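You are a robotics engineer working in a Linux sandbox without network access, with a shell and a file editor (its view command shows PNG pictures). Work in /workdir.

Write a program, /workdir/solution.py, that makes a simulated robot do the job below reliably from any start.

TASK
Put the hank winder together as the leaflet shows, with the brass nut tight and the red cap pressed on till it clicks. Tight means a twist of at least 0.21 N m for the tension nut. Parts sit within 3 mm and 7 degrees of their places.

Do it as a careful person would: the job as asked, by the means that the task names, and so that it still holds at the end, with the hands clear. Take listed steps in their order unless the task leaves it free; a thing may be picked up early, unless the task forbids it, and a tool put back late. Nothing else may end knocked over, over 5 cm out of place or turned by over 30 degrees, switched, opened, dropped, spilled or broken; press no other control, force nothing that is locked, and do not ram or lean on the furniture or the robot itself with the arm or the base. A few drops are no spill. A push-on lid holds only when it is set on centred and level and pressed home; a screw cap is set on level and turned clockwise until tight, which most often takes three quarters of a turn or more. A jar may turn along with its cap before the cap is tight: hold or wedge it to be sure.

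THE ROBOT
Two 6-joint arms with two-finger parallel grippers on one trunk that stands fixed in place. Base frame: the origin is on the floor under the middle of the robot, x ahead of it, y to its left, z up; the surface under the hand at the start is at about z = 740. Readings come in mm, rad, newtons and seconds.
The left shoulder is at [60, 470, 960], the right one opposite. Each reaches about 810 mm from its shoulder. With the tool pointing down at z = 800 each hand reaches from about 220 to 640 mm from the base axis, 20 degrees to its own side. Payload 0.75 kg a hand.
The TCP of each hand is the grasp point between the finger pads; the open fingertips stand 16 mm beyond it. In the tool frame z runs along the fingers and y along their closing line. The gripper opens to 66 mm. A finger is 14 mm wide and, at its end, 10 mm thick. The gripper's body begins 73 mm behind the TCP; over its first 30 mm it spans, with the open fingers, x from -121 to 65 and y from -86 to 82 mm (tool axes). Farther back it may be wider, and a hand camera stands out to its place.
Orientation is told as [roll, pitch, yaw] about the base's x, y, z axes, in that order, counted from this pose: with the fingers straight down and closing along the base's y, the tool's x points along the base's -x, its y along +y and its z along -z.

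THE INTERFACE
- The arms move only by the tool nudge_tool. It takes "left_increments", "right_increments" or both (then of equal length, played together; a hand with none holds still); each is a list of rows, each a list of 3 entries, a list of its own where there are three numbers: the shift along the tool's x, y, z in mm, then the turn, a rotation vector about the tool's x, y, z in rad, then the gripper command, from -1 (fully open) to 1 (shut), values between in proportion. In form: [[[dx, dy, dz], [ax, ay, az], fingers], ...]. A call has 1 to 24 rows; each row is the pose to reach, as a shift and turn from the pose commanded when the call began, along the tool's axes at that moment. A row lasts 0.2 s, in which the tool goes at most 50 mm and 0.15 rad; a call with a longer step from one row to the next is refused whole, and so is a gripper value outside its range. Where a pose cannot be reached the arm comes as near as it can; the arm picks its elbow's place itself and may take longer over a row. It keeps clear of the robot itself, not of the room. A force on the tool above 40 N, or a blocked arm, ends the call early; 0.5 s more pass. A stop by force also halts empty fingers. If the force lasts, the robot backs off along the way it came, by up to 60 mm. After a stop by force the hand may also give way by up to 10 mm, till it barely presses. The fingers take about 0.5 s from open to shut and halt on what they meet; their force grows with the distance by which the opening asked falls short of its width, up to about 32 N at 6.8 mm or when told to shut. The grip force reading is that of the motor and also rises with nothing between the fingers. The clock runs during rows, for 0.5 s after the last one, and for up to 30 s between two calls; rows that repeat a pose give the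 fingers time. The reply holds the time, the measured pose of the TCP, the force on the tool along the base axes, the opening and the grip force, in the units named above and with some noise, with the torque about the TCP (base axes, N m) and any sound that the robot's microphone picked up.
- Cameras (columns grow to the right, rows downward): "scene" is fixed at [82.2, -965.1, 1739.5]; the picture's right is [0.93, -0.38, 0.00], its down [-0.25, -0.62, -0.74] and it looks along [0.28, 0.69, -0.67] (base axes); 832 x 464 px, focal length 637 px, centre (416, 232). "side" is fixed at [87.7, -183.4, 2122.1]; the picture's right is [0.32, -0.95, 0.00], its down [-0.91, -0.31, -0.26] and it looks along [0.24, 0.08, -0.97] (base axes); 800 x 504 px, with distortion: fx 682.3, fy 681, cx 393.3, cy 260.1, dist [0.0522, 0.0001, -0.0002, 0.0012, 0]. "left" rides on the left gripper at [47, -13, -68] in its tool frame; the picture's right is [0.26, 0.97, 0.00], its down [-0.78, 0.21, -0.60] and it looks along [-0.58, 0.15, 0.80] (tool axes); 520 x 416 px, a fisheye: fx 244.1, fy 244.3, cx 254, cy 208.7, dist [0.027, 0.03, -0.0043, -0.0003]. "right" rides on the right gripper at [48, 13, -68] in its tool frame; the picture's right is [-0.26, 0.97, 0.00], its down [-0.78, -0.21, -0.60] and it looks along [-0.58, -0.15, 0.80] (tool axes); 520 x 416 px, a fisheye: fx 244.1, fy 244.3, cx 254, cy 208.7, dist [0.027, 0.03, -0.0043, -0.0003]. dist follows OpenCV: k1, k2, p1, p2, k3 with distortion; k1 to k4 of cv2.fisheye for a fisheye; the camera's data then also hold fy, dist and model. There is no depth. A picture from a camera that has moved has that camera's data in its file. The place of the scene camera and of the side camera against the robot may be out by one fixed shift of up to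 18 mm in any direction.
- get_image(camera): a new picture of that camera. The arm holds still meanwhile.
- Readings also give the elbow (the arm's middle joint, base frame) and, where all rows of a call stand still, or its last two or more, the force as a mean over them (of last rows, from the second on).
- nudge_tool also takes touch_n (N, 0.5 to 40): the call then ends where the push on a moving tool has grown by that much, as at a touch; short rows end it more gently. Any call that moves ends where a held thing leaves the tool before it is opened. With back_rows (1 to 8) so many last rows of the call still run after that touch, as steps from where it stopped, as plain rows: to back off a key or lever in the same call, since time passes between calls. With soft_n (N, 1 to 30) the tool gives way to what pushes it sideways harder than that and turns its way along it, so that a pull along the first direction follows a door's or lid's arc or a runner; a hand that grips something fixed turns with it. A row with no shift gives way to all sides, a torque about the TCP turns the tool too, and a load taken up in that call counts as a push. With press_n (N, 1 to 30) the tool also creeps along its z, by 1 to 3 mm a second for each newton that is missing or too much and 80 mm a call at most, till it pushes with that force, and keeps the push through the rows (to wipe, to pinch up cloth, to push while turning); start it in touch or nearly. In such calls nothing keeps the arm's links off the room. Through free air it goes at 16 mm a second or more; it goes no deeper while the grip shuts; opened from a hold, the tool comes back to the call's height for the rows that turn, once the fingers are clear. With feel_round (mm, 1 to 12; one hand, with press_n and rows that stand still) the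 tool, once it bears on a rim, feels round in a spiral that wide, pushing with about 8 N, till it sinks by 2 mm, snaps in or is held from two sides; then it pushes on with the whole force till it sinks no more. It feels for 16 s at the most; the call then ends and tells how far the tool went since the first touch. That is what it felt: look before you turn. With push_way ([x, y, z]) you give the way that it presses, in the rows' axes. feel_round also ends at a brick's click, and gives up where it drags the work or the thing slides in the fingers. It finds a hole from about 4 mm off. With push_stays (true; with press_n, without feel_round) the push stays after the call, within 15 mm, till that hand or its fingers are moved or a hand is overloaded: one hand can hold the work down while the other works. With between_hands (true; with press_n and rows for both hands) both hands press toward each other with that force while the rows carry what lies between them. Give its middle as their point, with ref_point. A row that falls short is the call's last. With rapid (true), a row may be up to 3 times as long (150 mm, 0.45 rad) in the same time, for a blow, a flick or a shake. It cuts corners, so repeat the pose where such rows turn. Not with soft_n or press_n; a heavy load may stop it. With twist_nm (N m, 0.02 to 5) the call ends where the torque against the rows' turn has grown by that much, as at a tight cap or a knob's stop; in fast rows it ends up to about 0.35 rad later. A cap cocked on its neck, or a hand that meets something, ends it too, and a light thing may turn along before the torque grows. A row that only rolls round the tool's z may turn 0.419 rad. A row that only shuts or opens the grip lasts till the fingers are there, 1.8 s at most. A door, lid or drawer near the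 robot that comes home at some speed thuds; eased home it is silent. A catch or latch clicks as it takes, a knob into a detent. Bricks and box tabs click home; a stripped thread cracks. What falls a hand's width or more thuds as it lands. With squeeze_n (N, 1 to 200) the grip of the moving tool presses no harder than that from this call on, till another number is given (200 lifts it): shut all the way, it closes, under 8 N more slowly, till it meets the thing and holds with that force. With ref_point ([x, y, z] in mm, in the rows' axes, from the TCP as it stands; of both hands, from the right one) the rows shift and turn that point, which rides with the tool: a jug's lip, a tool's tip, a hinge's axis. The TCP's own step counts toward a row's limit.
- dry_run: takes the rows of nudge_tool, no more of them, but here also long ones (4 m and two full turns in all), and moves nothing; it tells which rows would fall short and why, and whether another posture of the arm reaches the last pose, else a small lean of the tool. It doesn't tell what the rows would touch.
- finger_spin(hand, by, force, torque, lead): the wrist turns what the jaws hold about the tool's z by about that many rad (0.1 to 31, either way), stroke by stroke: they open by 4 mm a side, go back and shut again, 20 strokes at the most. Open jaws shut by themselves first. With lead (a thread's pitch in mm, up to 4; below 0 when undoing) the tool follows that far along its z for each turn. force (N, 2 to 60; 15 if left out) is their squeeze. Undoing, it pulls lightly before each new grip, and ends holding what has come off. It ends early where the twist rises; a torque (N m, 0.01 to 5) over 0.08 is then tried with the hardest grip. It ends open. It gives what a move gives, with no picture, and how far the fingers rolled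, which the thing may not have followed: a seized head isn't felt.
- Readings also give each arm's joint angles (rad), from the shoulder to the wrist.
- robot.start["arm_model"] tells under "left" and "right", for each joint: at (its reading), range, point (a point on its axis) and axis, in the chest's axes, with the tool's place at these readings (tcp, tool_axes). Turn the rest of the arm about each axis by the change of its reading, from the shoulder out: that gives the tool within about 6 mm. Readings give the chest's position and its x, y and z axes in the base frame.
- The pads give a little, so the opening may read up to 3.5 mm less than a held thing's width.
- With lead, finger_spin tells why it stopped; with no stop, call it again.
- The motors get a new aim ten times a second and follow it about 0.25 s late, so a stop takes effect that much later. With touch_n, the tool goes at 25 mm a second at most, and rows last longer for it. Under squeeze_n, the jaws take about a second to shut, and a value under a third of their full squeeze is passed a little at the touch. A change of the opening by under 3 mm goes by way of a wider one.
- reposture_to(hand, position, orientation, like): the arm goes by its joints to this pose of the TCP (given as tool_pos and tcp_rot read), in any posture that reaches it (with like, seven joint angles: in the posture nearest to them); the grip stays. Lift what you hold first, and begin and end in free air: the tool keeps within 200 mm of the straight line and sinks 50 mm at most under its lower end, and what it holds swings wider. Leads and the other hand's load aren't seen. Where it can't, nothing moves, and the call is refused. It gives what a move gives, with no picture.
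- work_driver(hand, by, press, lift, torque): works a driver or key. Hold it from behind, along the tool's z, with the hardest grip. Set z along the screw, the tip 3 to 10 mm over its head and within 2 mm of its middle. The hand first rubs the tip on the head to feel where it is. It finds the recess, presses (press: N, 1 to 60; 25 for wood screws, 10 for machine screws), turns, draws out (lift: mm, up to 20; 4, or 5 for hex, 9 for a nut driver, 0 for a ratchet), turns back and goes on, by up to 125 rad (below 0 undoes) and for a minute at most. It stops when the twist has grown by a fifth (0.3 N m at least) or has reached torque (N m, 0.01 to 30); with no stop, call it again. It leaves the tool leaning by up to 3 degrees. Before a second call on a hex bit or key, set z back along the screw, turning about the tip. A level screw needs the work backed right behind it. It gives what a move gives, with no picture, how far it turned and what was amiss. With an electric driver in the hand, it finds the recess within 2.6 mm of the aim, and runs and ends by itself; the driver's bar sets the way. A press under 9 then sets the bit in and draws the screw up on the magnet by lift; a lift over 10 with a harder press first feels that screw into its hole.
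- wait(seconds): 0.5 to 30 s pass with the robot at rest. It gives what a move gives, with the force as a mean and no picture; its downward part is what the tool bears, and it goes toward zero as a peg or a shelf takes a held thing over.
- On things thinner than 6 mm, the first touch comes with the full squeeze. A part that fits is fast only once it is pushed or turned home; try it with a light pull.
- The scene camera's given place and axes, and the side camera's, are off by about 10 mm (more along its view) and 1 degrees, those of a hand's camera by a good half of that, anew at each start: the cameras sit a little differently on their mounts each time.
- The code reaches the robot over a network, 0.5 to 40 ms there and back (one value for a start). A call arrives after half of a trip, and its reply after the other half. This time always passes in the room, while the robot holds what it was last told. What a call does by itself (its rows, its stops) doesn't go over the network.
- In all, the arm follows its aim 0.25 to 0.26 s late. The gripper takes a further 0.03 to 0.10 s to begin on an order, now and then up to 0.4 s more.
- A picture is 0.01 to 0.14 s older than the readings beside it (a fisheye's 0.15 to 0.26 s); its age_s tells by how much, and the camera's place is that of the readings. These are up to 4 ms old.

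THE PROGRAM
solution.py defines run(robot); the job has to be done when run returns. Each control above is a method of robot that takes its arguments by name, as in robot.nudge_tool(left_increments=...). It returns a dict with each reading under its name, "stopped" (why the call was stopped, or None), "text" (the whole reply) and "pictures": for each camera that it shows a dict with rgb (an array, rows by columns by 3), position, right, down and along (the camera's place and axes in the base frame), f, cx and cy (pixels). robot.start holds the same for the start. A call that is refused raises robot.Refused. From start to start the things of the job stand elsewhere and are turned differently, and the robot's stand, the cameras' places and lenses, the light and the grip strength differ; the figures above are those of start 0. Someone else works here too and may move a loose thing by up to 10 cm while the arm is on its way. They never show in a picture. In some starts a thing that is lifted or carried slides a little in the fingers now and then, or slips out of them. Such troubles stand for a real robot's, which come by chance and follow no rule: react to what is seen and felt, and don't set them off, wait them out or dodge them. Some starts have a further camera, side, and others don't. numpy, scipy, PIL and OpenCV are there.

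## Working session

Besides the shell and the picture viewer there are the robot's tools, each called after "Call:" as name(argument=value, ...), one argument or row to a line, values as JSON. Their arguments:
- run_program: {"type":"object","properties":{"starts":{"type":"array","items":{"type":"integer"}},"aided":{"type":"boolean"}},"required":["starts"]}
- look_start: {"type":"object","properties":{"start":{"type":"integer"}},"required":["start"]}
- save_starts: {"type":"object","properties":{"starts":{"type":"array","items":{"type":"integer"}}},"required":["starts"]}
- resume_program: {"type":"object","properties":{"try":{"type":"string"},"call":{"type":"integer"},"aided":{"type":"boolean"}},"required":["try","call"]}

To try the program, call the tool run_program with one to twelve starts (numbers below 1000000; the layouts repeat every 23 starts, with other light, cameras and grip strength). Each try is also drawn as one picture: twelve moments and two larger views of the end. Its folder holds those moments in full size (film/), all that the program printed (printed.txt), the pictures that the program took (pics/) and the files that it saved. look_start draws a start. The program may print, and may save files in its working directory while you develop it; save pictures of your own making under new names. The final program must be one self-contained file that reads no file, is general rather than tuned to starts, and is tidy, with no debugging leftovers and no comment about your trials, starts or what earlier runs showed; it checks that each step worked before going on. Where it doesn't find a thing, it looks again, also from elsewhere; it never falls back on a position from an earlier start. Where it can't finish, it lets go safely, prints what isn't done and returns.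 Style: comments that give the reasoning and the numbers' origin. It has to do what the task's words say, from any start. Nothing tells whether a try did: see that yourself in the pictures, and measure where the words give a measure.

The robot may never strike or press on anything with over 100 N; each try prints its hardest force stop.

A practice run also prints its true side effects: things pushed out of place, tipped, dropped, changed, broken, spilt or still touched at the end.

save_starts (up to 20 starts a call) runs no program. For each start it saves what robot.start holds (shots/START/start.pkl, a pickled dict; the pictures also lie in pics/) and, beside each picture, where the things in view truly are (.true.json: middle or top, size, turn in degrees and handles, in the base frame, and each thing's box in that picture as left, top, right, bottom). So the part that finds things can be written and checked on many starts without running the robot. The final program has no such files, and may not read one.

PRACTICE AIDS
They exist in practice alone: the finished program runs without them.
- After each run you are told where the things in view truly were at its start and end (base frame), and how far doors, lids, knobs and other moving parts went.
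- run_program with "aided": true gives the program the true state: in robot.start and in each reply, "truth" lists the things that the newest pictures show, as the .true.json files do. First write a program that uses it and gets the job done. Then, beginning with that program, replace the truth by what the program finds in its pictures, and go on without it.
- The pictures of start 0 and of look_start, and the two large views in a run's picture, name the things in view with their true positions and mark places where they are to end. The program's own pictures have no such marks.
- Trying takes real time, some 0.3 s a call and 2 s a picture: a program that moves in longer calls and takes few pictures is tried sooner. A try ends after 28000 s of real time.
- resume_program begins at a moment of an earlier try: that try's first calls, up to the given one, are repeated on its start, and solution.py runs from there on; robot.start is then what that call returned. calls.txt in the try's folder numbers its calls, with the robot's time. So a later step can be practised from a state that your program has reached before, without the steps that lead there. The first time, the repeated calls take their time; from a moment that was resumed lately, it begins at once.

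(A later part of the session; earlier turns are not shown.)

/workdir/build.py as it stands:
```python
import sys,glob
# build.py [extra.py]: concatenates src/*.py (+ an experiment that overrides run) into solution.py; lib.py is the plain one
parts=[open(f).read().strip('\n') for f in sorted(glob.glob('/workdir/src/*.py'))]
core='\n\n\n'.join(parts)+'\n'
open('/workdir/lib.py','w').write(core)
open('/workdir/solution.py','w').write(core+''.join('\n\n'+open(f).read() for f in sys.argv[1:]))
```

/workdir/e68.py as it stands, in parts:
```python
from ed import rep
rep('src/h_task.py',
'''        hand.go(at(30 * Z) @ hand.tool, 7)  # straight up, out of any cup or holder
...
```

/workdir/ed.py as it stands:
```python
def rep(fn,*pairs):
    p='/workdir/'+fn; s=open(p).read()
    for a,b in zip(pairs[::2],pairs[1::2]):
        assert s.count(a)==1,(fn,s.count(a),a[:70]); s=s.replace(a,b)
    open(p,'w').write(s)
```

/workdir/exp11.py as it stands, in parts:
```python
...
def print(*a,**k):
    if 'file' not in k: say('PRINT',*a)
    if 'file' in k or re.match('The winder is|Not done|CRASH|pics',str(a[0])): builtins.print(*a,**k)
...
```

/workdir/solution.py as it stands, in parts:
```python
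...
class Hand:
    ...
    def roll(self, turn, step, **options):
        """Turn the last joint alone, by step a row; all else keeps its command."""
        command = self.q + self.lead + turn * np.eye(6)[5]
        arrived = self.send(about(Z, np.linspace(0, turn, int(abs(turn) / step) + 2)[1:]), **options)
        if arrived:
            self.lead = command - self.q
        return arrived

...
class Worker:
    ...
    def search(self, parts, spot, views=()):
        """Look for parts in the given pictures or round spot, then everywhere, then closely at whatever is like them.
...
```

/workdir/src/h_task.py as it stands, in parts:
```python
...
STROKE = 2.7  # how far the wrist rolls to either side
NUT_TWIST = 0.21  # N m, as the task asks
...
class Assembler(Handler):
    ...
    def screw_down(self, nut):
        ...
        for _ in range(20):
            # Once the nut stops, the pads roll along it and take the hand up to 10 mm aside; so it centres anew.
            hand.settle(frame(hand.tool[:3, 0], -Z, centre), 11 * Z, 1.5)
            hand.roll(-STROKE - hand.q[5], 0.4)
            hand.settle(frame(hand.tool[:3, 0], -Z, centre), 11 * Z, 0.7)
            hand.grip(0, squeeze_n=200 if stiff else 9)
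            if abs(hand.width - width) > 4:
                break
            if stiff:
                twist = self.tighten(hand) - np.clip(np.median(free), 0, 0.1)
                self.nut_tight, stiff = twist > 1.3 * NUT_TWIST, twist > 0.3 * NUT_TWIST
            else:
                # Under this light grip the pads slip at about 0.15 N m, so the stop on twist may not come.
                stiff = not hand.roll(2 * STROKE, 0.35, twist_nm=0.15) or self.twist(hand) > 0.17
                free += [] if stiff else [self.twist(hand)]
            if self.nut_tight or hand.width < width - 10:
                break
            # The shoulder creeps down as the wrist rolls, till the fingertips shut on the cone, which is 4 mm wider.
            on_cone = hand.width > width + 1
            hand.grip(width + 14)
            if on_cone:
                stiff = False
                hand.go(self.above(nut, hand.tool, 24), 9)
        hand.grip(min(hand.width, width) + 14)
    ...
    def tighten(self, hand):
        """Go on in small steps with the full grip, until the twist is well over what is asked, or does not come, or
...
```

Call:
run_program(
  starts=[6006,6003,3004,1021],
)

```text
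start 6006: the program ran to its end; ended at 762 s after 457 calls; force stops 0; side effects: none; picture: runs/045_start6006/film.png
truly, at the start (base frame, mm): cork drag washer middle [310.0, -3.0, 746.0], turned -175.0 degrees; feed spool middle [470.0, 101.0, 769.0], turned 119.0 degrees; tension cone middle [614.0, 55.0, 757.0], turned -54.0 degrees; line guide middle [566.0, 23.0, 782.0], turned -90.0 degrees; arm bush middle [306.0, 162.0, 753.0], turned 88.0 degrees; winding arm middle [453.0, 243.0, 764.0], turned -105.0 degrees; hank peg middle [300.0, 121.0, 773.0], turned -96.0 degrees; hank peg middle [609.0, -52.0, 773.0], turned 92.0 degrees; tension nut middle [522.0, 179.0, 758.0], turned 119.0 degrees; spindle cap middle [345.0, 67.0, 758.0], turned 73.0 degrees; winder base middle [460.0, -215.0, 787.0], turned -90.0 degrees; winder parts board middle [476.0, 148.0, 752.0], turned -90.0 degrees
truly, at the end (base frame, mm): cork drag washer middle [460.0, -99.0, 760.0], turned 168.0 degrees; feed spool middle [460.0, -100.0, 786.0], turned -90.0 degrees; tension cone middle [460.0, -100.0, 814.0], turned -62.0 degrees; line guide middle [567.0, 23.0, 782.0], turned -90.0 degrees; arm bush middle [306.0, 162.0, 753.0], turned 88.0 degrees; winding arm middle [453.0, 243.0, 764.0], turned -105.0 degrees; hank peg middle [300.0, 121.0, 773.0], turned -96.0 degrees; hank peg middle [609.0, -52.0, 773.0], turned 92.0 degrees; tension nut middle [460.0, -100.0, 831.0], turned 56.0 degrees; spindle cap middle [345.0, 67.0, 758.0], turned 73.0 degrees; yellow beaded hook middle [377.0, -508.0, 756.0], turned -82.0 degrees; blue beaded hook middle [462.0, -526.0, 756.0], turned -96.0 degrees; yellow rig braid middle [390.0, -613.0, 750.0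]; yellow lead weight middle [396.0, -697.0, 757.0], turned -104.0 degrees; blue rig braid middle [470.0, -628.0, 750.0]; rig parts board middle [470.0, -625.0, 747.0], turned -90.0 degrees
The winder is put together.
pics 46 cpu 21 mem 323 fitted 4

start 6003: the program ran to its end; ended at 735 s after 421 calls; force stops 0; side effects: none; picture: runs/045_start6003/film.png
truly, at the start (base frame, mm): cork drag washer middle [405.0, 86.0, 755.0], turned 110.0 degrees; feed spool middle [649.0, -45.0, 760.0], turned -63.0 degrees; tension cone middle [308.0, -43.0, 748.0], turned 107.0 degrees; line guide middle [560.0, -130.0, 782.0], turned -90.0 degrees; arm bush middle [451.0, 192.0, 754.0], turned -41.0 degrees; winding arm middle [580.0, 98.0, 760.0], turned 11.0 degrees; hank peg middle [310.0, 182.0, 773.0], turned -110.0 degrees; hank peg middle [574.0, -226.0, 773.0], turned 65.0 degrees; tension nut middle [511.0, 20.0, 758.0], turned 85.0 degrees; spindle cap middle [299.0, 77.0, 749.0], turned -137.0 degrees; yellow beaded hook middle [377.0, -658.0, 756.0], turned -82.0 degrees; yellow rig braid middle [390.0, -763.0, 750.0]; winder parts board middle [470.0, -5.0, 752.0], turned -90.0 degrees; blue beaded hook middle [462.0, -676.0, 756.0], turned -96.0 degrees; yellow lead weight middle [396.0, -847.0, 757.0], turned -104.0 degrees; blue rig braid middle [470.0, -778.0, 750.0]
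truly, at the end (base frame, mm): cork drag washer middle [459.0, -250.0, 760.0], turned 53.0 degrees; feed spool middle [459.0, -249.0, 786.0], turned -165.0 degrees; tension cone middle [459.0, -250.0, 814.0], turned 164.0 degrees; line guide middle [560.0, -130.0, 782.0], turned -90.0 degrees; arm bush middle [451.0, 192.0, 754.0], turned -41.0 degrees; winding arm middle [580.0, 98.0, 760.0], turned 12.0 degrees; hank peg middle [310.0, 182.0, 773.0], turned -110.0 degrees; hank peg middle [574.0, -226.0, 773.0], turned 65.0 degrees; tension nut middle [459.0, -250.0, 831.0], turned 32.0 degrees; spindle cap middle [299.0, 77.0, 749.0], turned -137.0 degrees; winder base middle [459.0, -365.0, 787.0], turned -90.0 degrees; yellow beaded hook middle [377.0, -658.0, 756.0], turned -82.0 degrees; blue beaded hook middle [462.0, -676.0, 756.0], turned -96.0 degrees; yellow rig braid middle [390.0, -763.0, 750.0]; red beaded hook middle [559.0, -662.0, 756.0], turned -76.0 degrees
The winder is put together.
pics 46 cpu 20 mem 298 fitted 4

start 3004: the program ran to its end; ended at 758 s after 440 calls; force stops 0; side effects: none; picture: runs/045_start3004/film.png
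truly, at the start (base frame, mm): cork drag washer middle [470.0, 165.0, 755.0], turned -33.0 degrees; feed spool middle [338.0, 352.0, 769.0], turned -98.0 degrees; tension cone middle [607.0, 146.0, 757.0], turned -96.0 degrees; line guide middle [560.0, 70.0, 782.0], turned -90.0 degrees; arm bush middle [303.0, 241.0, 754.0], turned -131.0 degrees; winding arm middle [551.0, 313.0, 764.0], turned -20.0 degrees; hank peg middle [373.0, 234.0, 782.0], turned -60.0 degrees; hank peg middle [625.0, 214.0, 773.0], turned 25.0 degrees; tension nut middle [322.0, 3.0, 749.0], turned -32.0 degrees; spindle cap middle [291.0, 143.0, 749.0], turned -103.0 degrees; winder parts board middle [470.0, 195.0, 752.0], turned -90.0 degrees; winder base middle [460.0, -165.0, 787.0], turned -90.0 degrees
truly, at the end (base frame, mm): cork drag washer middle [459.0, -51.0, 760.0], turned -88.0 degrees; feed spool middle [460.0, -50.0, 786.0], turned -4.0 degrees; tension cone middle [460.0, -50.0, 814.0], turned 18.0 degrees; line guide middle [560.0, 70.0, 782.0], turned -90.0 degrees; arm bush middle [303.0, 241.0, 754.0], turned -131.0 degrees; winding arm middle [551.0, 313.0, 764.0], turned -20.0 degrees; hank peg middle [373.0, 234.0, 782.0], turned -60.0 degrees; hank peg middle [625.0, 214.0, 773.0], turned 25.0 degrees; tension nut middle [460.0, -50.0, 831.0], turned -53.0 degrees; spindle cap middle [291.0, 143.0, 749.0], turned -103.0 degrees; yellow beaded hook middle [377.0, -458.0, 756.0], turned -82.0 degrees; yellow rig braid middle [390.0, -563.0, 750.0]; blue beaded hook middle [462.0, -476.0, 756.0], turned -96.0 degrees; yellow lead weight middle [396.0, -647.0, 757.0], turned -104.0 degrees; blue rig braid middle [470.0, -578.0, 750.0]; rig parts board middle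 [470.0, -575.0, 747.0], turned -90.0 degrees
The winder is put together.
pics 46 cpu 22 mem 287 fitted 4

start 1021: the program ran to its end; ended at 795 s after 443 calls; force stops 0; side effects: none; picture: runs/045_start1021/film.png
truly, at the start (base frame, mm): cork drag washer middle [314.0, 118.0, 751.0], turned 62.0 degrees; feed spool middle [422.0, 364.0, 769.0], turned 101.0 degrees; tension cone middle [694.0, 241.0, 748.0], turned 111.0 degrees; line guide middle [560.0, 70.0, 782.0], turned -90.0 degrees; arm bush middle [517.0, 125.0, 763.0], turned -161.0 degrees; winding arm middle [430.0, 186.0, 762.0], turned 95.0 degrees; hank peg middle [506.0, 380.0, 773.0], turned -113.0 degrees; hank peg middle [592.0, 112.0, 782.0], turned 6.0 degrees; tension nut middle [305.0, 203.0, 755.0], turned 97.0 degrees; spindle cap middle [586.0, 386.0, 751.0], turned 176.0 degrees; winder parts board middle [470.0, 195.0, 752.0], turned -90.0 degrees; winder base middle [460.0, -165.0, 787.0], turned -90.0 degrees
truly, at the end (base frame, mm): cork drag washer middle [460.0, -50.0, 760.0], turned 22.0 degrees; feed spool middle [461.0, -50.0, 786.0], turned 161.0 degrees; tension cone middle [460.0, -50.0, 814.0], turned -47.0 degrees; line guide middle [560.0, 70.0, 782.0], turned -90.0 degrees; arm bush middle [517.0, 125.0, 763.0], turned -161.0 degrees; winding arm middle [430.0, 186.0, 762.0], turned 95.0 degrees; hank peg middle [506.0, 380.0, 773.0], turned -113.0 degrees; hank peg middle [592.0, 112.0, 782.0], turned 6.0 degrees; tension nut middle [460.0, -50.0, 831.0], turned -87.0 degrees; spindle cap middle [586.0, 386.0, 751.0], turned 176.0 degrees; yellow beaded hook middle [377.0, -458.0, 756.0], turned -82.0 degrees; yellow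 rig braid middle [391.0, -563.0, 750.0]; blue beaded hook middle [462.0, -475.0, 756.0], turned -96.0 degrees; yellow lead weight middle [396.0, -647.0, 757.0], turned -104.0 degrees; blue rig braid middle [471.0, -578.0, 750.0]; rig parts board middle [470.0, -575.0, 747.0], turned -90.0 degrees
The winder is put together.
pics 46 cpu 21 mem 291 fitted 4
```

```bash
cd /workdir; for d in runs/045_*; do echo "$d: "; grep "twist_nm': 0.15\|squeeze_n': 200" $d/trace.txt | tail -n +5 | python3 -c "
import sys,re
o=[]
for l in sys.stdin:
    m=re.search(r'\[\s*([-\d.]+)\s+([-\d.]+)\s+([-\d.]+)\s*\] F.* w ([\d.]+)',l)
    o.append(('G' if '200}' in l else '')+'%.0f/%.1f'%(float(m[3])-800,float(m[4])))
print(' '.join(o))"; grep "screw\|LOW\|TIGHT\|PRINT" $d/say.txt | cut -c1-260; done; python build.py; diff solution.py bak/solution_044.py
```

```text
runs/045_start1021: 
G-32/35.1 G-35/30.3 G-31/30.7 33/30.5 33/30.5 28/34.4 33/30.4 30/35.0 36/30.4 33/30.6 25/34.7 33/30.7 33/30.3 33/31.1 G34/30.1
355 634 LOW 3
397 717 LOW 8
421 765 LOW 11
441 787 screw True [6, 6, 4, 4, 6, 6, 3, 3, 1, 1, 9, 9, 5, 5, 5, 5, 11, 11, 11, 11, 'T', 31, 35, 33, 40, 37, 43, 48, '=0.40 w 30.1 30.5']
441 787 TIGHT True
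441 787 PRINT The winder is put together.
443 795 PRINT pics 46 cpu 21 mem 291 fitted 4
runs/045_start3004: 
G-28/33.9 G-41/34.6 G-38/30.8 34/31.5 37/31.0 24/35.4 35/30.6 36/30.5 38/30.4 39/30.3 28/34.4 34/31.2 G34/30.8 35/30.4 35/31.4 G39/30.3
343 588 LOW 3
380 662 LOW 8
412 706 LOW 11
438 750 screw True [5, 5, 4, 4, 5, 5, 3, 3, 1, 1, 4, 4, 5, 5, -1, -1, 'T', 8, 4, 9, 8, 7, 7, 9, 7, 10, 12, '=0.09 w 30.8 31.0', 7, 7, 23, 'T', 29, 36, 40, 40, 46, '=0.38 w 30.3 30.3']
438 750 TIGHT True
438 750 PRINT The winder is put together.
440 758 PRINT pics 46 cpu 22 mem 287 fitted 4
runs/045_start6003: 
G-40/33.7 G-33/29.8 G-27/30.4 37/30.2 34/30.6 28/35.5 36/30.2 35/30.4 34/31.1 33/31.1 28/34.5 36/30.9 36/30.9 G30/34.5
342 594 LOW 3
372 660 LOW 8
399 708 LOW 11
419 727 screw True [14, 14, -5, -5, 4, 4, 6, 6, -1, -1, -4, -4, 7, 7, 9, 9, 0, 0, 'T', 8, 22, 13, 17, 23, 25, 30, 35, 42, 50, 52, '=0.42 w 34.5 34.1']
419 727 TIGHT True
419 727 PRINT The winder is put together.
421 735 PRINT pics 46 cpu 20 mem 298 fitted 4
runs/045_start6006: 
G-41/33.8 G-31/30.7 G-29/30.6 34/30.6 34/30.5 30/35.7 35/30.3 34/30.6 34/30.6 34/30.7 34/30.4 34/30.4 G34/30.3 G34/30.0
360 616 LOW 3
394 689 LOW 8
439 738 LOW 11
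455 755 screw True [5, 5, 11, 11, 2, 2, 7, 7, 8, 8, 8, 8, 13, 13, 9, 9, 'T', 6, 7, 5, 14, 19, 17, 23, 20, 29, 17, 21, 27, 23, 30, 27, 30, 23, 34, 26, 33, 22, 36, 36, 29, 37, 32, 37, 34, 31, 41, '=0.35 w 30.3 30.2', 'T', 14, 28, 37, 39, 44, 50, '=0.40 w 30.0 30
455 755 TIGHT True
455 755 PRINT The winder is put together.
457 762 PRINT pics 46 cpu 21 mem 323 fitted 4
2239,2240d2238
<             # The shoulder creeps down as the wrist rolls, till the fingertips shut on the cone, which is 4 mm wider.
<             on_cone = hand.width > width + 1
2242,2244d2239
<             if on_cone:
<                 stiff = False
<                 hand.go(self.above(nut, hand.tool, 24), 9)
```

```bash
cd /workdir && python - <<'E'
from ed import rep
rep('src/h_task.py', """            if stiff:
                twist = self.tighten(hand) - np.clip(np.median(free), 0, 0.1)
                self.nut_tight, stiff = twist > 1.3 * NUT_TWIST, twist > 0.3 * NUT_TWIST
            else:
                # Under this light grip the pads slip at about 0.15 N m, so the stop on twist may not come.
                stiff = not hand.roll(2 * STROKE, 0.35, twist_nm=0.15) or self.twist(hand) > 0.17
                free += [] if stiff else [self.twist(hand)]
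""", """            if not stiff:
                # Under this light grip the pads slip at about 0.15 N m, so the stop on twist may not come.
                stiff = not hand.roll(2 * STROKE, 0.35, twist_nm=0.15) or self.twist(hand) > 0.17
                free += [] if stiff else [self.twist(hand)]
            elif hand.width < width + 1:  # a twist counts only if the pads are on the nut
                twist = self.tighten(hand) - np.clip(np.median(free), 0, 0.1)
                self.nut_tight, stiff = twist > 1.3 * NUT_TWIST, twist > 0.3 * NUT_TWIST
""")
E
python build.py; diff solution.py bak/solution_044.py; awk 'length>120' solution.py | wc -l; python -c "import ast;ast.parse(open('solution.py').read())"; grep -c "say(\|pickle\|open(" solution.py
grep -h "screw" runs/0[234]*/say.txt 2>/dev/null | grep -o "=[-0-9.]* w [0-9.]* [0-9.]*" | awk '{printf "%d\n",$3}' | sort -n | uniq -c; grep "screw" runs/0[234]*/say.txt | grep -E "w 3[3-9]\.[0-9] " | sed -E 's/(runs[^:]*):.*(.{70})$/\1 \2/'; cp solution.py bak/solution_046.py; rm -rf bak/src_046; cp -r src bak/src_046
```

```text
2230c2230,2233
<             if not stiff:
---
>             if stiff:
>                 twist = self.tighten(hand) - np.clip(np.median(free), 0, 0.1)
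>                 self.nut_tight, stiff = twist > 1.3 * NUT_TWIST, twist > 0.3 * NUT_TWIST
>             else:
2234,2236d2236
<             elif hand.width < width + 1:  # a twist counts only if the pads are on the nut
<                 twist = self.tighten(hand) - np.clip(np.median(free), 0, 0.1)
<                 self.nut_tight, stiff = twist > 1.3 * NUT_TWIST, twist > 0.3 * NUT_TWIST
2239,2240d2238
<             # The shoulder creeps down as the wrist rolls, till the fingertips shut on the cone, which is 4 mm wider.
<             on_cone = hand.width > width + 1
2242,2244d2239
<             if on_cone:
<                 stiff = False
<                 hand.go(self.above(nut, hand.tool, 24), 9)
0
0
      9 29
    120 30
      4 31
      4 34
runs/023_start55/say.txt 1, -1, 0, 0, -3, -3, -2, -2, -1, -1, -4, -4, 4, 4, 4, 4, -1, -1, 8, 8]
runs/023_start60/say.txt  10, 10, 10, 10, 5, 5, 7, 7, 'T', 30, 58, 72, 64, '=0.45 w 34.4 34.5']
runs/026_start101/say.txt , 31, 30, 29, 31, 32, 30, 36, 35, 35, 42, 38, 42, '=0.38 w 30.1 30.1']
runs/045_start6003/say.txt , 'T', 8, 22, 13, 17, 23, 25, 30, 35, 42, 50, 52, '=0.42 w 34.5 34.1']
```

Call:
run_program(
  starts=[6021,6022,6023,6024,6025,6026,6027,6028,6029,6030,6031,6032],
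)

```text
start 6021: the program ran to its end; ended at 1367 s after 836 calls; force stops 0; side effects: none; picture: runs/046_start6021/film.png
truly, at the start (base frame, mm): cork drag washer middle [395.0, 67.0, 755.0], turned -71.0 degrees; feed spool middle [337.0, 204.0, 769.0], turned 116.0 degrees; tension cone middle [378.0, -49.0, 757.0], turned 25.0 degrees; line guide middle [560.0, -30.0, 782.0], turned -90.0 degrees; arm bush middle [502.0, 29.0, 763.0], turned 80.0 degrees; winding arm middle [374.0, 288.0, 748.0], turned 1.0 degrees; hank peg middle [497.0, 67.0, 782.0], turned -2.0 degrees; hank peg middle [617.0, 206.0, 773.0], turned -16.0 degrees; tension nut middle [492.0, 250.0, 758.0], turned 99.0 degrees; spindle cap middle [602.0, 144.0, 758.0], turned 68.0 degrees; winder base middle [460.0, -265.0, 787.0], turned -90.0 degrees; winder parts board middle [470.0, 95.0, 752.0], turned -90.0 degrees
truly, at the end (base frame, mm): cork drag washer middle [460.0, -150.0, 760.0], turned -92.0 degrees; feed spool middle [460.0, -150.0, 786.0], turned 171.0 degrees; tension cone middle [460.0, -150.0, 814.0], turned 101.0 degrees; line guide middle [460.0, -213.0, 787.0], turned -90.0 degrees; arm bush middle [460.0, -330.0, 768.0], turned 7.0 degrees; winding arm middle [460.0, -330.0, 790.0], turned -90.0 degrees; hank peg middle [459.0, -395.0, 816.0], turned -54.0 degrees; hank peg middle [460.0, -265.0, 816.0], turned -60.0 degrees; tension nut middle [460.0, -150.0, 831.0], turned 51.0 degrees; spindle cap middle [460.0, -330.0, 808.0], turned -4.0 degrees; yellow beaded hook middle [377.0, -558.0, 756.0], turned -82.0 degrees; blue beaded hook middle [462.0, -576.0, 756.0], turned -96.0 degrees; yellow rig braid middle [390.0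, -663.0, 750.0]; winder base middle [460.0, -265.0, 787.0], turned -90.0 degrees; blue rig braid middle [470.0, -678.0, 750.0]; rig parts board middle [470.0, -675.0, 747.0], turned -90.0 degrees
The bush: not where it was: bush.
The winder is put together.

start 6022: the program ran to its end; ended at 1345 s after 823 calls; force stops 0; side effects: none; picture: runs/046_start6022/film.png
truly, at the start (base frame, mm): cork drag washer middle [520.0, -17.0, 752.0], turned -112.0 degrees; feed spool middle [640.0, 296.0, 760.0], turned 12.0 degrees; tension cone middle [373.0, 89.0, 757.0], turned -53.0 degrees; line guide middle [495.0, 37.0, 782.0], turned -88.0 degrees; arm bush middle [289.0, 3.0, 763.0], turned 130.0 degrees; winding arm middle [387.0, 236.0, 765.0], turned 90.0 degrees; hank peg middle [276.0, 337.0, 773.0], turned -162.0 degrees; hank peg middle [594.0, 202.0, 773.0], turned -15.0 degrees; tension nut middle [608.0, 78.0, 749.0], turned 84.0 degrees; spindle cap middle [336.0, -68.0, 749.0], turned -178.0 degrees; winder base middle [410.0, -215.0, 787.0], turned -90.0 degrees; winder parts board middle [400.0, 159.0, 752.0], turned -88.0 degrees
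truly, at the end (base frame, mm): cork drag washer middle [409.0, -100.0, 760.0], turned 176.0 degrees; feed spool middle [410.0, -100.0, 786.0], turned 89.0 degrees; tension cone middle [410.0, -100.0, 814.0], turned 69.0 degrees; line guide middle [410.0, -163.0, 787.0], turned -91.0 degrees; arm bush middle [409.0, -280.0, 768.0], turned 96.0 degrees; winding arm middle [410.0, -281.0, 790.0], turned 90.0 degrees; hank peg middle [410.0, -346.0, 816.0], turned -36.0 degrees; hank peg middle [410.0, -215.0, 816.0], turned 34.0 degrees; tension nut middle [410.0, -100.0, 831.0], turned 17.0 degrees; spindle cap middle [410.0, -280.0, 808.0], turned 161.0 degrees; yellow beaded hook middle [327.0, -508.0, 756.0], turned -82.0 degrees; blue beaded hook middle [412.0, -526.0, 756.0], turned -96.0 degrees; yellow rig braid middle [340.0, -613.0, 750.0]; blue rig braid middle [420.0, -628.0, 750.0]; rig parts board middle [420.0, -625.0, 747.0], turned -90.0 degrees; red beaded hook middle [509.0, -512.0, 756.0], turned -76.0 degrees
The cone: the fingers are held up.
The winder is put together.

start 6023: the program ran to its end; ended at 1672 s after 970 calls; force stops 0; side effects: none; picture: runs/046_start6023/film.png
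truly, at the start (base frame, mm): cork drag washer middle [306.0, 146.0, 746.0], turned -57.0 degrees; feed spool middle [410.0, 281.0, 766.0], turned 170.0 degrees; tension cone middle [544.0, 21.0, 757.0], turned -136.0 degrees; line guide middle [560.0, -30.0, 782.0], turned -90.0 degrees; arm bush middle [426.0, 186.0, 763.0], turned -94.0 degrees; winding arm middle [624.0, 255.0, 756.0], turned -170.0 degrees; hank peg middle [462.0, 80.0, 782.0], turned 81.0 degrees; hank peg middle [639.0, 185.0, 773.0], turned -71.0 degrees; tension nut middle [311.0, 246.0, 749.0], turned 40.0 degrees; spindle cap middle [608.0, 47.0, 758.0], turned 30.0 degrees; winder parts board middle [470.0, 95.0, 752.0], turned -90.0 degrees; winder base middle [460.0, -265.0, 787.0], turned -90.0 degrees
truly, at the end (base frame, mm): cork drag washer middle [460.0, -149.0, 760.0], turned -171.0 degrees; feed spool middle [460.0, -150.0, 786.0], turned -99.0 degrees; tension cone middle [459.0, -150.0, 814.0], turned 30.0 degrees; line guide middle [460.0, -213.0, 787.0], turned -90.0 degrees; arm bush middle [459.0, -330.0, 768.0], turned -175.0 degrees; winding arm middle [460.0, -330.0, 790.0], turned 90.0 degrees; hank peg middle [460.0, -395.0, 816.0], turned 92.0 degrees; hank peg middle [460.0, -265.0, 816.0], turned -142.0 degrees; tension nut middle [460.0, -150.0, 831.0], turned -27.0 degrees; spindle cap middle [460.0, -330.0, 808.0], turned -54.0 degrees; yellow beaded hook middle [377.0, -558.0, 756.0], turned -82.0 degrees; blue beaded hook middle [462.0, -576.0, 756.0], turned -96.0 degrees; yellow rig braid middle [390.0, -663.0, 750.0]; winder base middle [460.0, -265.0, 787.0], turned -90.0 degrees; blue rig braid middle [470.0, -678.0, 750.0]; rig parts board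 middle [470.0, -675.0, 747.0], turned -90.0 degrees
The cone: the fingers are held up.
The nut: it is not between the fingers.
The nut: not where it was: nut.
The winder is put together.

start 6024: the program ran to its end; ended at 1334 s after 786 calls; force stops 0; side effects: none; picture: runs/046_start6024/film.png
truly, at the start (base frame, mm): cork drag washer middle [399.0, -28.0, 755.0], turned -90.0 degrees; feed spool middle [359.0, 280.0, 766.0], turned -62.0 degrees; tension cone middle [433.0, 271.0, 755.0], turned 172.0 degrees; line guide middle [560.0, -30.0, 782.0], turned -90.0 degrees; arm bush middle [396.0, 68.0, 763.0], turned -173.0 degrees; winding arm middle [637.0, 51.0, 748.0], turned -96.0 degrees; hank peg middle [381.0, -73.0, 782.0], turned -175.0 degrees; hank peg middle [379.0, -117.0, 773.0], turned 92.0 degrees; tension nut middle [321.0, 169.0, 753.0], turned -91.0 degrees; spindle cap middle [307.0, -158.0, 749.0], turned 32.0 degrees; winder base middle [460.0, -265.0, 787.0], turned -90.0 degrees; winder parts board middle [470.0, 95.0, 752.0], turned -90.0 degrees
truly, at the end (base frame, mm): cork drag washer middle [460.0, -150.0, 760.0], turned -112.0 degrees; feed spool middle [460.0, -150.0, 786.0], turned -4.0 degrees; tension cone middle [460.0, -150.0, 814.0], turned -9.0 degrees; line guide middle [460.0, -213.0, 787.0], turned -90.0 degrees; arm bush middle [460.0, -330.0, 768.0], turned -167.0 degrees; winding arm middle [460.0, -330.0, 790.0], turned 91.0 degrees; hank peg middle [461.0, -395.0, 816.0], turned 147.0 degrees; hank peg middle [458.0, -265.0, 816.0], turned 77.0 degrees; tension nut middle [460.0, -150.0, 831.0], turned -123.0 degrees; spindle cap middle [460.0, -330.0, 808.0], turned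 15.0 degrees; yellow beaded hook middle [377.0, -558.0, 756.0], turned -82.0 degrees; blue beaded hook middle [462.0, -576.0, 756.0], turned -96.0 degrees; yellow rig braid middle [390.0, -663.0, 750.0]; winder base middle [460.0, -265.0, 787.0], turned -90.0 degrees; blue rig braid middle [470.0, -678.0, 750.0]; rig parts board middle [470.0, -675.0, 747.0], turned -90.0 degrees
The nut: it is not between the fingers.
The winder is put together.

start 6025: the program ran to its end; ended at 1482 s after 921 calls; force stops 0; side effects: none; picture: runs/046_start6025/film.png
truly, at the start (base frame, mm): cork drag washer middle [320.0, -76.0, 752.0], turned 1.0 degrees; feed spool middle [601.0, 228.0, 766.0], turned -165.0 degrees; tension cone middle [390.0, 191.0, 757.0], turned -20.0 degrees; line guide middle [560.0, -80.0, 782.0], turned -90.0 degrees; arm bush middle [307.0, 185.0, 753.0], turned 80.0 degrees; winding arm middle [460.0, 85.0, 765.0], turned -90.0 degrees; hank peg middle [644.0, 108.0, 749.0], turned -80.0 degrees; hank peg middle [638.0, -29.0, 773.0], turned -46.0 degrees; tension nut middle [433.0, -33.0, 758.0], turned 33.0 degrees; spindle cap middle [618.0, -161.0, 749.0], turned 31.0 degrees; winder base middle [460.0, -315.0, 787.0], turned -90.0 degrees; winder parts board middle [470.0, 45.0, 752.0], turned -90.0 degrees
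truly, at the end (base frame, mm): cork drag washer middle [460.0, -199.0, 760.0], turned -1.0 degrees; feed spool middle [460.0, -200.0, 786.0], turned 103.0 degrees; tension cone middle [460.0, -200.0, 814.0], turned 161.0 degrees; line guide middle [460.0, -262.0, 787.0], turned 90.0 degrees; arm bush middle [459.0, -379.0, 768.0], turned -26.0 degrees; winding arm middle [459.0, -379.0, 790.0], turned -89.0 degrees; hank peg middle [458.0, -314.0, 816.0], turned -72.0 degrees; hank peg middle [460.0, -444.0, 816.0], turned -174.0 degrees; tension nut middle [460.0, -199.0, 831.0], turned -6.0 degrees; spindle cap middle [460.0, -379.0, 808.0], turned -1.0 degrees; yellow beaded hook middle [377.0, -608.0, 756.0], turned -82.0 degrees; blue beaded hook middle [462.0, -626.0, 756.0], turned -96.0 degrees; winder base middle [460.0, -314.0, 787.0], turned -90.0 degrees; yellow rig braid middle [390.0, -713.0, 750.0]; red beaded hook middle [559.0, -612.0, 756.0], turned -76.0 degrees; blue rig braid middle [470.0, -728.0, 750.0]
The winder is put together.

start 6026: the program ran to its end; ended at 1335 s after 814 calls; force stops 0; side effects: none; picture: runs/046_start6026/film.png
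truly, at the start (base frame, mm): cork drag washer middle [405.0, 86.0, 755.0], turned 110.0 degrees; feed spool middle [649.0, -45.0, 760.0], turned -63.0 degrees; tension cone middle [308.0, -43.0, 748.0], turned 107.0 degrees; line guide middle [560.0, -130.0, 782.0], turned -90.0 degrees; arm bush middle [451.0, 192.0, 754.0], turned -41.0 degrees; winding arm middle [580.0, 98.0, 760.0], turned 11.0 degrees; hank peg middle [310.0, 182.0, 773.0], turned -110.0 degrees; hank peg middle [574.0, -226.0, 773.0], turned 65.0 degrees; tension nut middle [511.0, 20.0, 758.0], turned 85.0 degrees; spindle cap middle [299.0, 77.0, 749.0], turned -137.0 degrees; yellow beaded hook middle [377.0, -658.0, 756.0], turned -82.0 degrees; yellow rig braid middle [390.0, -763.0, 750.0]; blue beaded hook middle [462.0, -676.0, 756.0], turned -96.0 degrees; yellow lead weight middle [396.0, -847.0, 757.0], turned -104.0 degrees; blue rig braid middle [470.0, -778.0, 750.0]; rig parts board middle [470.0, -775.0, 747.0], turned -90.0 degrees
truly, at the end (base frame, mm): cork drag washer middle [460.0, -250.0, 760.0], turned 62.0 degrees; feed spool middle [460.0, -250.0, 786.0], turned 95.0 degrees; tension cone middle [460.0, -250.0, 814.0], turned 10.0 degrees; line guide middle [460.0, -313.0, 787.0], turned -90.0 degrees; arm bush middle [459.0, -430.0, 768.0], turned -95.0 degrees; winding arm middle [460.0, -430.0, 790.0], turned 90.0 degrees; hank peg middle [459.0, -495.0, 816.0], turned -165.0 degrees; hank peg middle [460.0, -366.0, 816.0], turned 44.0 degrees; tension nut middle [460.0, -250.0, 831.0], turned 12.0 degrees; spindle cap middle [460.0, -430.0, 808.0], turned -144.0 degrees; yellow beaded hook middle [377.0, -658.0, 756.0], turned -82.0 degrees; winder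 base middle [460.0, -365.0, 787.0], turned -90.0 degrees; blue beaded hook middle [462.0, -676.0, 756.0], turned -96.0 degrees; yellow rig braid middle [390.0, -763.0, 750.0]; red beaded hook middle [559.0, -662.0, 756.0], turned -76.0 degrees
The winding arm: not where it was: winding arm.
The winding arm: not where it was: winding arm.
The winder is put together.

start 6027: the program ran to its end; ended at 1615 s after 984 calls; force stops 0; side effects: none; picture: runs/046_start6027/film.png
truly, at the start (base frame, mm): cork drag washer middle [361.0, -80.0, 753.0], turned -160.0 degrees; feed spool middle [623.0, 67.0, 766.0], turned -97.0 degrees; tension cone middle [639.0, 195.0, 748.0], turned -98.0 degrees; line guide middle [560.0, -30.0, 782.0], turned -90.0 degrees; arm bush middle [302.0, 236.0, 753.0], turned -85.0 degrees; winding arm middle [460.0, 135.0, 765.0], turned -90.0 degrees; hank peg middle [535.0, 277.0, 773.0], turned 41.0 degrees; hank peg middle [577.0, -112.0, 773.0], turned -103.0 degrees; tension nut middle [345.0, 183.0, 758.0], turned -153.0 degrees; spindle cap middle [532.0, 42.0, 758.0], turned -47.0 degrees; winder parts board middle [470.0, 95.0, 752.0], turned -90.0 degrees; winder base middle [460.0, -265.0, 787.0], turned -90.0 degrees
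truly, at the end (base frame, mm): cork drag washer middle [459.0, -149.0, 760.0], turned 146.0 degrees; feed spool middle [460.0, -149.0, 786.0], turned -102.0 degrees; tension cone middle [459.0, -149.0, 814.0], turned -132.0 degrees; line guide middle [459.0, -212.0, 787.0], turned -90.0 degrees; arm bush middle [459.0, -329.0, 768.0], turned -22.0 degrees; winding arm middle [460.0, -329.0, 790.0], turned -91.0 degrees; hank peg middle [459.0, -395.0, 816.0], turned -24.0 degrees; hank peg middle [460.0, -264.0, 816.0], turned -96.0 degrees; tension nut middle [459.0, -149.0, 831.0], turned 156.0 degrees; spindle cap middle [459.0, -329.0, 808.0], turned 128.0 degrees; yellow beaded hook middle [377.0, -558.0, 756.0], turned -82.0 degrees; blue beaded hook middle [462.0, -576.0, 756.0], turned -96.0 degrees; yellow rig braid middle [390.0, -663.0, 750.0]; winder base middle [459.0, -264.0, 787.0], turned -90.0 degrees; blue rig braid middle [470.0, -678.0, 750.0]; rig parts board middle [470.0, -675.0, 747.0], turned -90.0 degrees
The red cap: the fingers are held up.
The winder is put together.

start 6028: the program ran to its end; ended at 1500 s after 890 calls; force stops 0; side effects: none; picture: runs/046_start6028/film.png
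truly, at the start (base frame, mm): cork drag washer middle [344.0, -1.0, 754.0], turned -108.0 degrees; feed spool middle [572.0, 161.0, 769.0], turned 95.0 degrees; tension cone middle [611.0, -104.0, 748.0], turned 69.0 degrees; line guide middle [576.0, -24.0, 782.0], turned -92.0 degrees; arm bush middle [358.0, 130.0, 763.0], turned -2.0 degrees; winding arm middle [480.0, 143.0, 765.0], turned -92.0 degrees; hank peg middle [531.0, 49.0, 782.0], turned -140.0 degrees; hank peg middle [390.0, 286.0, 773.0], turned 73.0 degrees; tension nut middle [418.0, 55.0, 758.0], turned -78.0 degrees; spindle cap middle [497.0, -48.0, 758.0], turned -54.0 degrees; winder parts board middle [489.0, 103.0, 752.0], turned -92.0 degrees; winder base middle [460.0, -265.0, 787.0], turned -90.0 degrees
truly, at the end (base frame, mm): cork drag washer middle [459.0, -150.0, 760.0], turned -79.0 degrees; feed spool middle [460.0, -150.0, 786.0], turned 7.0 degrees; tension cone middle [459.0, -150.0, 814.0], turned -76.0 degrees; line guide middle [459.0, -213.0, 787.0], turned 90.0 degrees; arm bush middle [461.0, -330.0, 768.0], turned -60.0 degrees; winding arm middle [460.0, -330.0, 790.0], turned -88.0 degrees; hank peg middle [458.0, -265.0, 816.0], turned 167.0 degrees; hank peg middle [462.0, -394.0, 816.0], turned -7.0 degrees; tension nut middle [460.0, -150.0, 831.0], turned -84.0 degrees; spindle cap middle [460.0, -330.0, 808.0], turned 155.0 degrees; yellow beaded hook middle [377.0, -558.0, 756.0], turned -82.0 degrees; blue beaded hook middle [462.0, -576.0, 756.0], turned -96.0 degrees; yellow rig braid middle [390.0, -663.0, 750.0]; winder base middle [460.0, -265.0, 787.0], turned -90.0 degrees; rig parts board middle [470.0, -675.0, 747.0], turned -90.0 degrees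; red beaded hook middle [559.0, -562.0, 756.0], turned -76.0 degrees
The bush: not where it was: bush.
The winder is put together.

start 6029: the program ran to its end; ended at 1668 s after 959 calls; force stops 0; side effects: none; picture: runs/046_start6029/film.png
truly, at the start (base frame, mm): cork drag washer middle [310.0, -3.0, 746.0], turned -175.0 degrees; feed spool middle [470.0, 101.0, 769.0], turned 119.0 degrees; tension cone middle [614.0, 55.0, 757.0], turned -54.0 degrees; line guide middle [566.0, 23.0, 782.0], turned -90.0 degrees; arm bush middle [306.0, 162.0, 753.0], turned 88.0 degrees; winding arm middle [453.0, 243.0, 764.0], turned -105.0 degrees; hank peg middle [300.0, 121.0, 773.0], turned -96.0 degrees; hank peg middle [609.0, -52.0, 773.0], turned 92.0 degrees; tension nut middle [522.0, 179.0, 758.0], turned 119.0 degrees; spindle cap middle [345.0, 67.0, 758.0], turned 73.0 degrees; winder parts board middle [476.0, 148.0, 752.0], turned -90.0 degrees; winder base middle [460.0, -215.0, 787.0], turned -90.0 degrees
truly, at the end (base frame, mm): cork drag washer middle [460.0, -100.0, 760.0], turned -172.0 degrees; feed spool middle [460.0, -100.0, 786.0], turned 143.0 degrees; tension cone middle [459.0, -100.0, 814.0], turned 96.0 degrees; line guide middle [459.0, -163.0, 787.0], turned -90.0 degrees; arm bush middle [460.0, -280.0, 768.0], turned 163.0 degrees; winding arm middle [460.0, -280.0, 790.0], turned -89.0 degrees; hank peg middle [461.0, -346.0, 816.0], turned -134.0 degrees; hank peg middle [460.0, -216.0, 816.0], turned -15.0 degrees; tension nut middle [460.0, -100.0, 831.0], turned 53.0 degrees; spindle cap middle [460.0, -280.0, 808.0], turned 36.0 degrees; yellow beaded hook middle [377.0, -508.0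, 756.0], turned -82.0 degrees; blue beaded hook middle [462.0, -526.0, 756.0], turned -96.0 degrees; yellow rig braid middle [390.0, -613.0, 750.0]; yellow lead weight middle [396.0, -697.0, 757.0], turned -104.0 degrees; blue rig braid middle [470.0, -628.0, 750.0]; rig parts board middle [470.0, -625.0, 747.0], turned -90.0 degrees
The spool: it is not between the fingers.
The winder is put together.

start 6030: the program ran to its end; ended at 1345 s after 812 calls; force stops 0; side effects: none; picture: runs/046_start6030/film.png
truly, at the start (base frame, mm): cork drag washer middle [375.0, -25.0, 755.0], turned -90.0 degrees; feed spool middle [569.0, 174.0, 769.0], turned 165.0 degrees; tension cone middle [490.0, 29.0, 757.0], turned -160.0 degrees; line guide middle [560.0, -30.0, 782.0], turned -90.0 degrees; arm bush middle [377.0, -105.0, 753.0], turned 17.0 degrees; winding arm middle [621.0, -74.0, 756.0], turned 176.0 degrees; hank peg middle [637.0, 115.0, 773.0], turned -70.0 degrees; hank peg middle [546.0, -126.0, 773.0], turned -165.0 degrees; tension nut middle [317.0, 285.0, 749.0], turned -24.0 degrees; spindle cap middle [519.0, 85.0, 758.0], turned 87.0 degrees; winder parts board middle [470.0, 95.0, 752.0], turned -90.0 degrees; winder base middle [460.0, -265.0, 787.0], turned -90.0 degrees
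truly, at the end (base frame, mm): cork drag washer middle [459.0, -150.0, 760.0], turned -110.0 degrees; feed spool middle [460.0, -150.0, 786.0], turned 61.0 degrees; tension cone middle [460.0, -150.0, 814.0], turned -32.0 degrees; line guide middle [460.0, -213.0, 787.0], turned -89.0 degrees; arm bush middle [460.0, -329.0, 768.0], turned 108.0 degrees; winding arm middle [460.0, -330.0, 790.0], turned -90.0 degrees; hank peg middle [460.0, -265.0, 816.0], turned -76.0 degrees; hank peg middle [461.0, -394.0, 816.0], turned 45.0 degrees; tension nut middle [460.0, -150.0, 831.0], turned -85.0 degrees; spindle cap middle [460.0, -330.0, 808.0], turned 29.0 degrees; yellow beaded hook middle [377.0, -558.0, 756.0], turned -82.0 degrees; blue beaded hook middle [462.0, -576.0, 756.0], turned -96.0 degrees; yellow rig braid middle [390.0, -663.0, 750.0]; winder base middle [460.0, -265.0, 787.0], turned -90.0 degrees; blue rig braid middle [470.0, -678.0, 750.0]; rig parts board middle [470.0, -675.0, 747.0], turned -90.0 degrees
The winder is put together.

start 6031: the program ran to its end; ended at 1512 s after 922 calls; force stops 0; side effects: none; picture: runs/046_start6031/film.png
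truly, at the start (base frame, mm): cork drag washer middle [307.0, 87.0, 746.0], turned 119.0 degrees; feed spool middle [530.0, -12.0, 769.0], turned 110.0 degrees; tension cone middle [411.0, 199.0, 748.0], turned 39.0 degrees; line guide middle [560.0, -130.0, 782.0], turned -90.0 degrees; arm bush middle [299.0, -119.0, 753.0], turned -84.0 degrees; winding arm middle [460.0, 35.0, 765.0], turned -90.0 degrees; hank peg middle [352.0, -72.0, 782.0], turned 6.0 degrees; hank peg middle [620.0, 86.0, 773.0], turned 80.0 degrees; tension nut middle [480.0, -97.0, 758.0], turned -139.0 degrees; spindle cap middle [405.0, -196.0, 751.0], turned -179.0 degrees; winder base middle [460.0, -365.0, 787.0], turned -90.0 degrees; winder parts board middle [470.0, -5.0, 752.0], turned -90.0 degrees; winder leaflet middle [831.0, -285.0, 873.0], turned -88.0 degrees; yellow beaded hook middle [377.0, -658.0, 756.0], turned -82.0 degrees; blue beaded hook middle [463.0, -675.0, 756.0], turned -96.0 degrees; red beaded hook middle [559.0, -662.0, 756.0], turned -76.0 degrees
truly, at the end (base frame, mm): cork drag washer middle [460.0, -249.0, 760.0], turned 11.0 degrees; feed spool middle [459.0, -249.0, 786.0], turned 90.0 degrees; tension cone middle [459.0, -250.0, 814.0], turned 35.0 degrees; line guide middle [459.0, -313.0, 787.0], turned -90.0 degrees; arm bush middle [459.0, -430.0, 768.0], turned 27.0 degrees; winding arm middle [460.0, -430.0, 790.0], turned -91.0 degrees; hank peg middle [458.0, -495.0, 817.0], turned -46.0 degrees; hank peg middle [461.0, -365.0, 816.0], turned 14.0 degrees; tension nut middle [459.0, -250.0, 831.0], turned -174.0 degrees; spindle cap middle [460.0, -430.0, 808.0], turned -116.0 degrees; yellow beaded hook middle [377.0, -658.0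, 756.0], turned -82.0 degrees; winder base middle [460.0, -365.0, 787.0], turned -90.0 degrees; blue beaded hook middle [463.0, -675.0, 756.0], turned -96.0 degrees; yellow rig braid middle [391.0, -763.0, 750.0]; red beaded hook middle [559.0, -662.0, 756.0], turned -76.0 degrees
The winding arm: the fingers closed to 30.1 mm, not to its 28 mm.
The winding arm: the fingers closed to 30.5 mm, not to its 28 mm.
The winding arm: the fingers closed to 30.3 mm, not to its 28 mm.
The winder is put together.

start 6032: the program ran to its end; ended at 1509 s after 887 calls; force stops 0; side effects: none; picture: runs/046_start6032/film.png
truly, at the start (base frame, mm): cork drag washer middle [547.0, -62.0, 755.0], turned -98.0 degrees; feed spool middle [686.0, 106.0, 765.0], turned -2.0 degrees; tension cone middle [361.0, 275.0, 748.0], turned -154.0 degrees; line guide middle [610.0, -30.0, 782.0], turned -90.0 degrees; arm bush middle [546.0, 45.0, 763.0], turned -45.0 degrees; winding arm middle [523.0, 125.0, 757.0], turned -169.0 degrees; hank peg middle [579.0, 198.0, 782.0], turned 67.0 degrees; hank peg middle [471.0, 202.0, 782.0], turned 86.0 degrees; tension nut middle [459.0, 55.0, 758.0], turned 154.0 degrees; spindle cap middle [390.0, -90.0, 751.0], turned -3.0 degrees; winder base middle [510.0, -265.0, 787.0], turned -90.0 degrees; winder parts board middle [520.0, 95.0, 752.0], turned -90.0 degrees
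truly, at the end (base frame, mm): cork drag washer middle [509.0, -150.0, 760.0], turned -102.0 degrees; feed spool middle [509.0, -150.0, 786.0], turned 129.0 degrees; tension cone middle [509.0, -151.0, 814.0], turned 115.0 degrees; line guide middle [509.0, -213.0, 787.0], turned -89.0 degrees; arm bush middle [509.0, -330.0, 768.0], turned -85.0 degrees; winding arm middle [510.0, -330.0, 790.0], turned 89.0 degrees; hank peg middle [511.0, -265.0, 816.0], turned 9.0 degrees; hank peg middle [509.0, -396.0, 816.0], turned -23.0 degrees; tension nut middle [509.0, -150.0, 831.0], turned 118.0 degrees; spindle cap middle [510.0, -330.0, 808.0], turned -25.0 degrees; yellow beaded hook middle [427.0, -558.0, 756.0], turned -82.0 degrees; blue beaded hook middle [512.0, -576.0, 756.0], turned -96.0 degrees; yellow rig braid middle [440.0, -663.0, 750.0]; winder base middle [509.0, -265.0, 787.0], turned -90.0 degrees; blue rig braid middle [520.0, -678.0, 750.0]; yellow lead weight middle [446.0, -747.0, 757.0], turned -104.0 degrees
The line guide: no way to take hold of it at [605. -28. 775.].
The winder is put together.
```

```bash
cd /workdir; cmp solution.py runs/046_start6032/solution.py && echo "solution.py is the tested file"; grep -c "say(\|pickle\|open(\|truth" solution.py; awk 'length>120' solution.py | wc -l; cat runs/046_*/printed.txt | sort | uniq -c
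```

```text
solution.py is the tested file
0
0
      2 The bush: not where it was: bush.
      2 The cone: the fingers are held up.
      1 The line guide: no way to take hold of it at [605. -28. 775.].
      2 The nut: it is not between the fingers.
      1 The nut: not where it was: nut.
      1 The red cap: the fingers are held up.
      1 The spool: it is not between the fingers.
     12 The winder is put together.
      2 The winding arm: not where it was: winding arm.
      1 The winding arm: the fingers closed to 30.1 mm, not to its 28 mm.
      1 The winding arm: the fingers closed to 30.3 mm, not to its 28 mm.
      1 The winding arm: the fingers closed to 30.5 mm, not to its 28 mm.
```

View /workdir/runs/046_start6023/film.png

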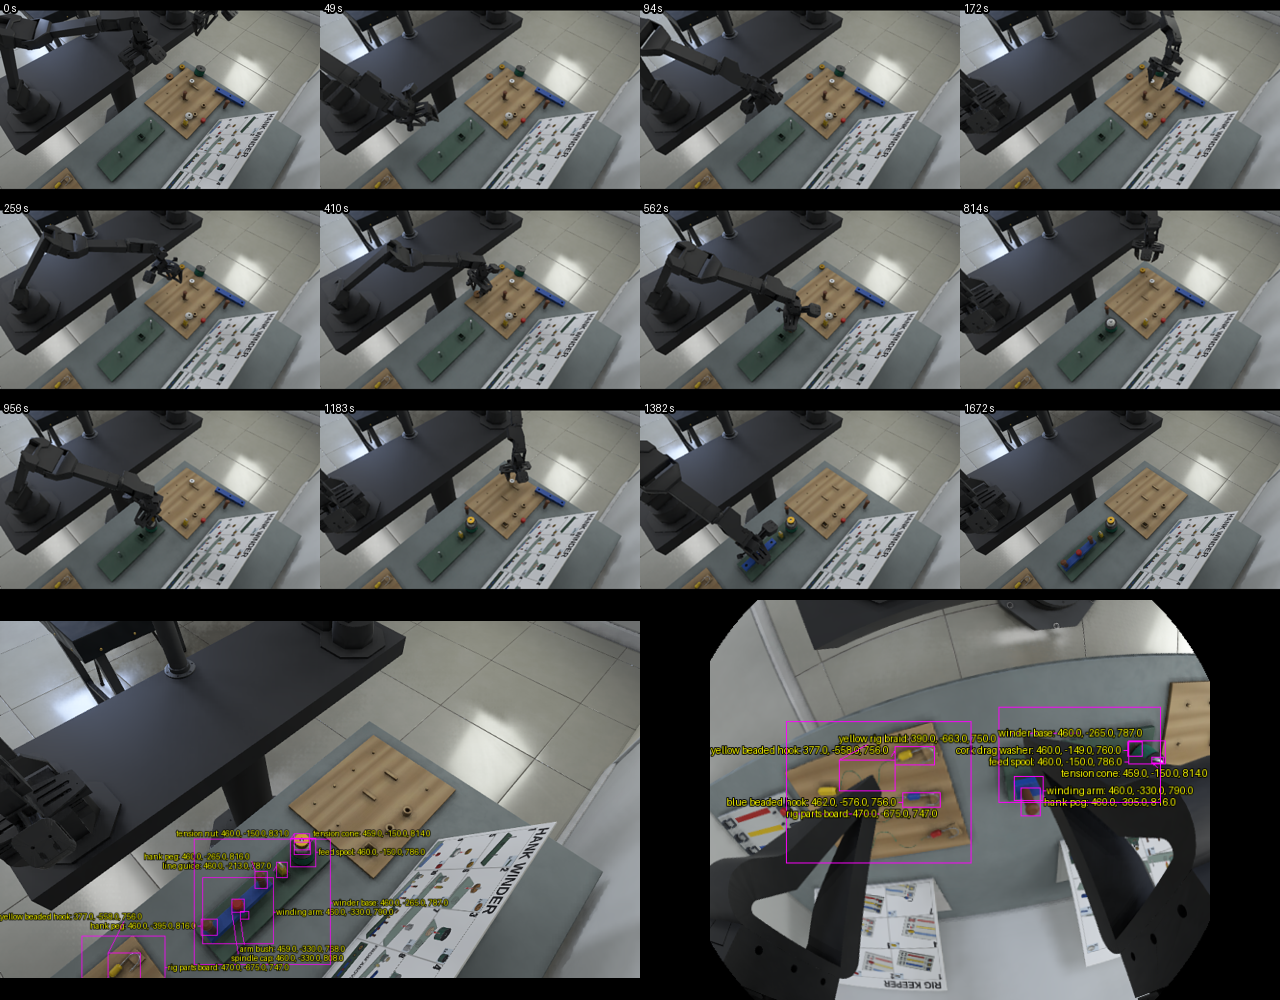

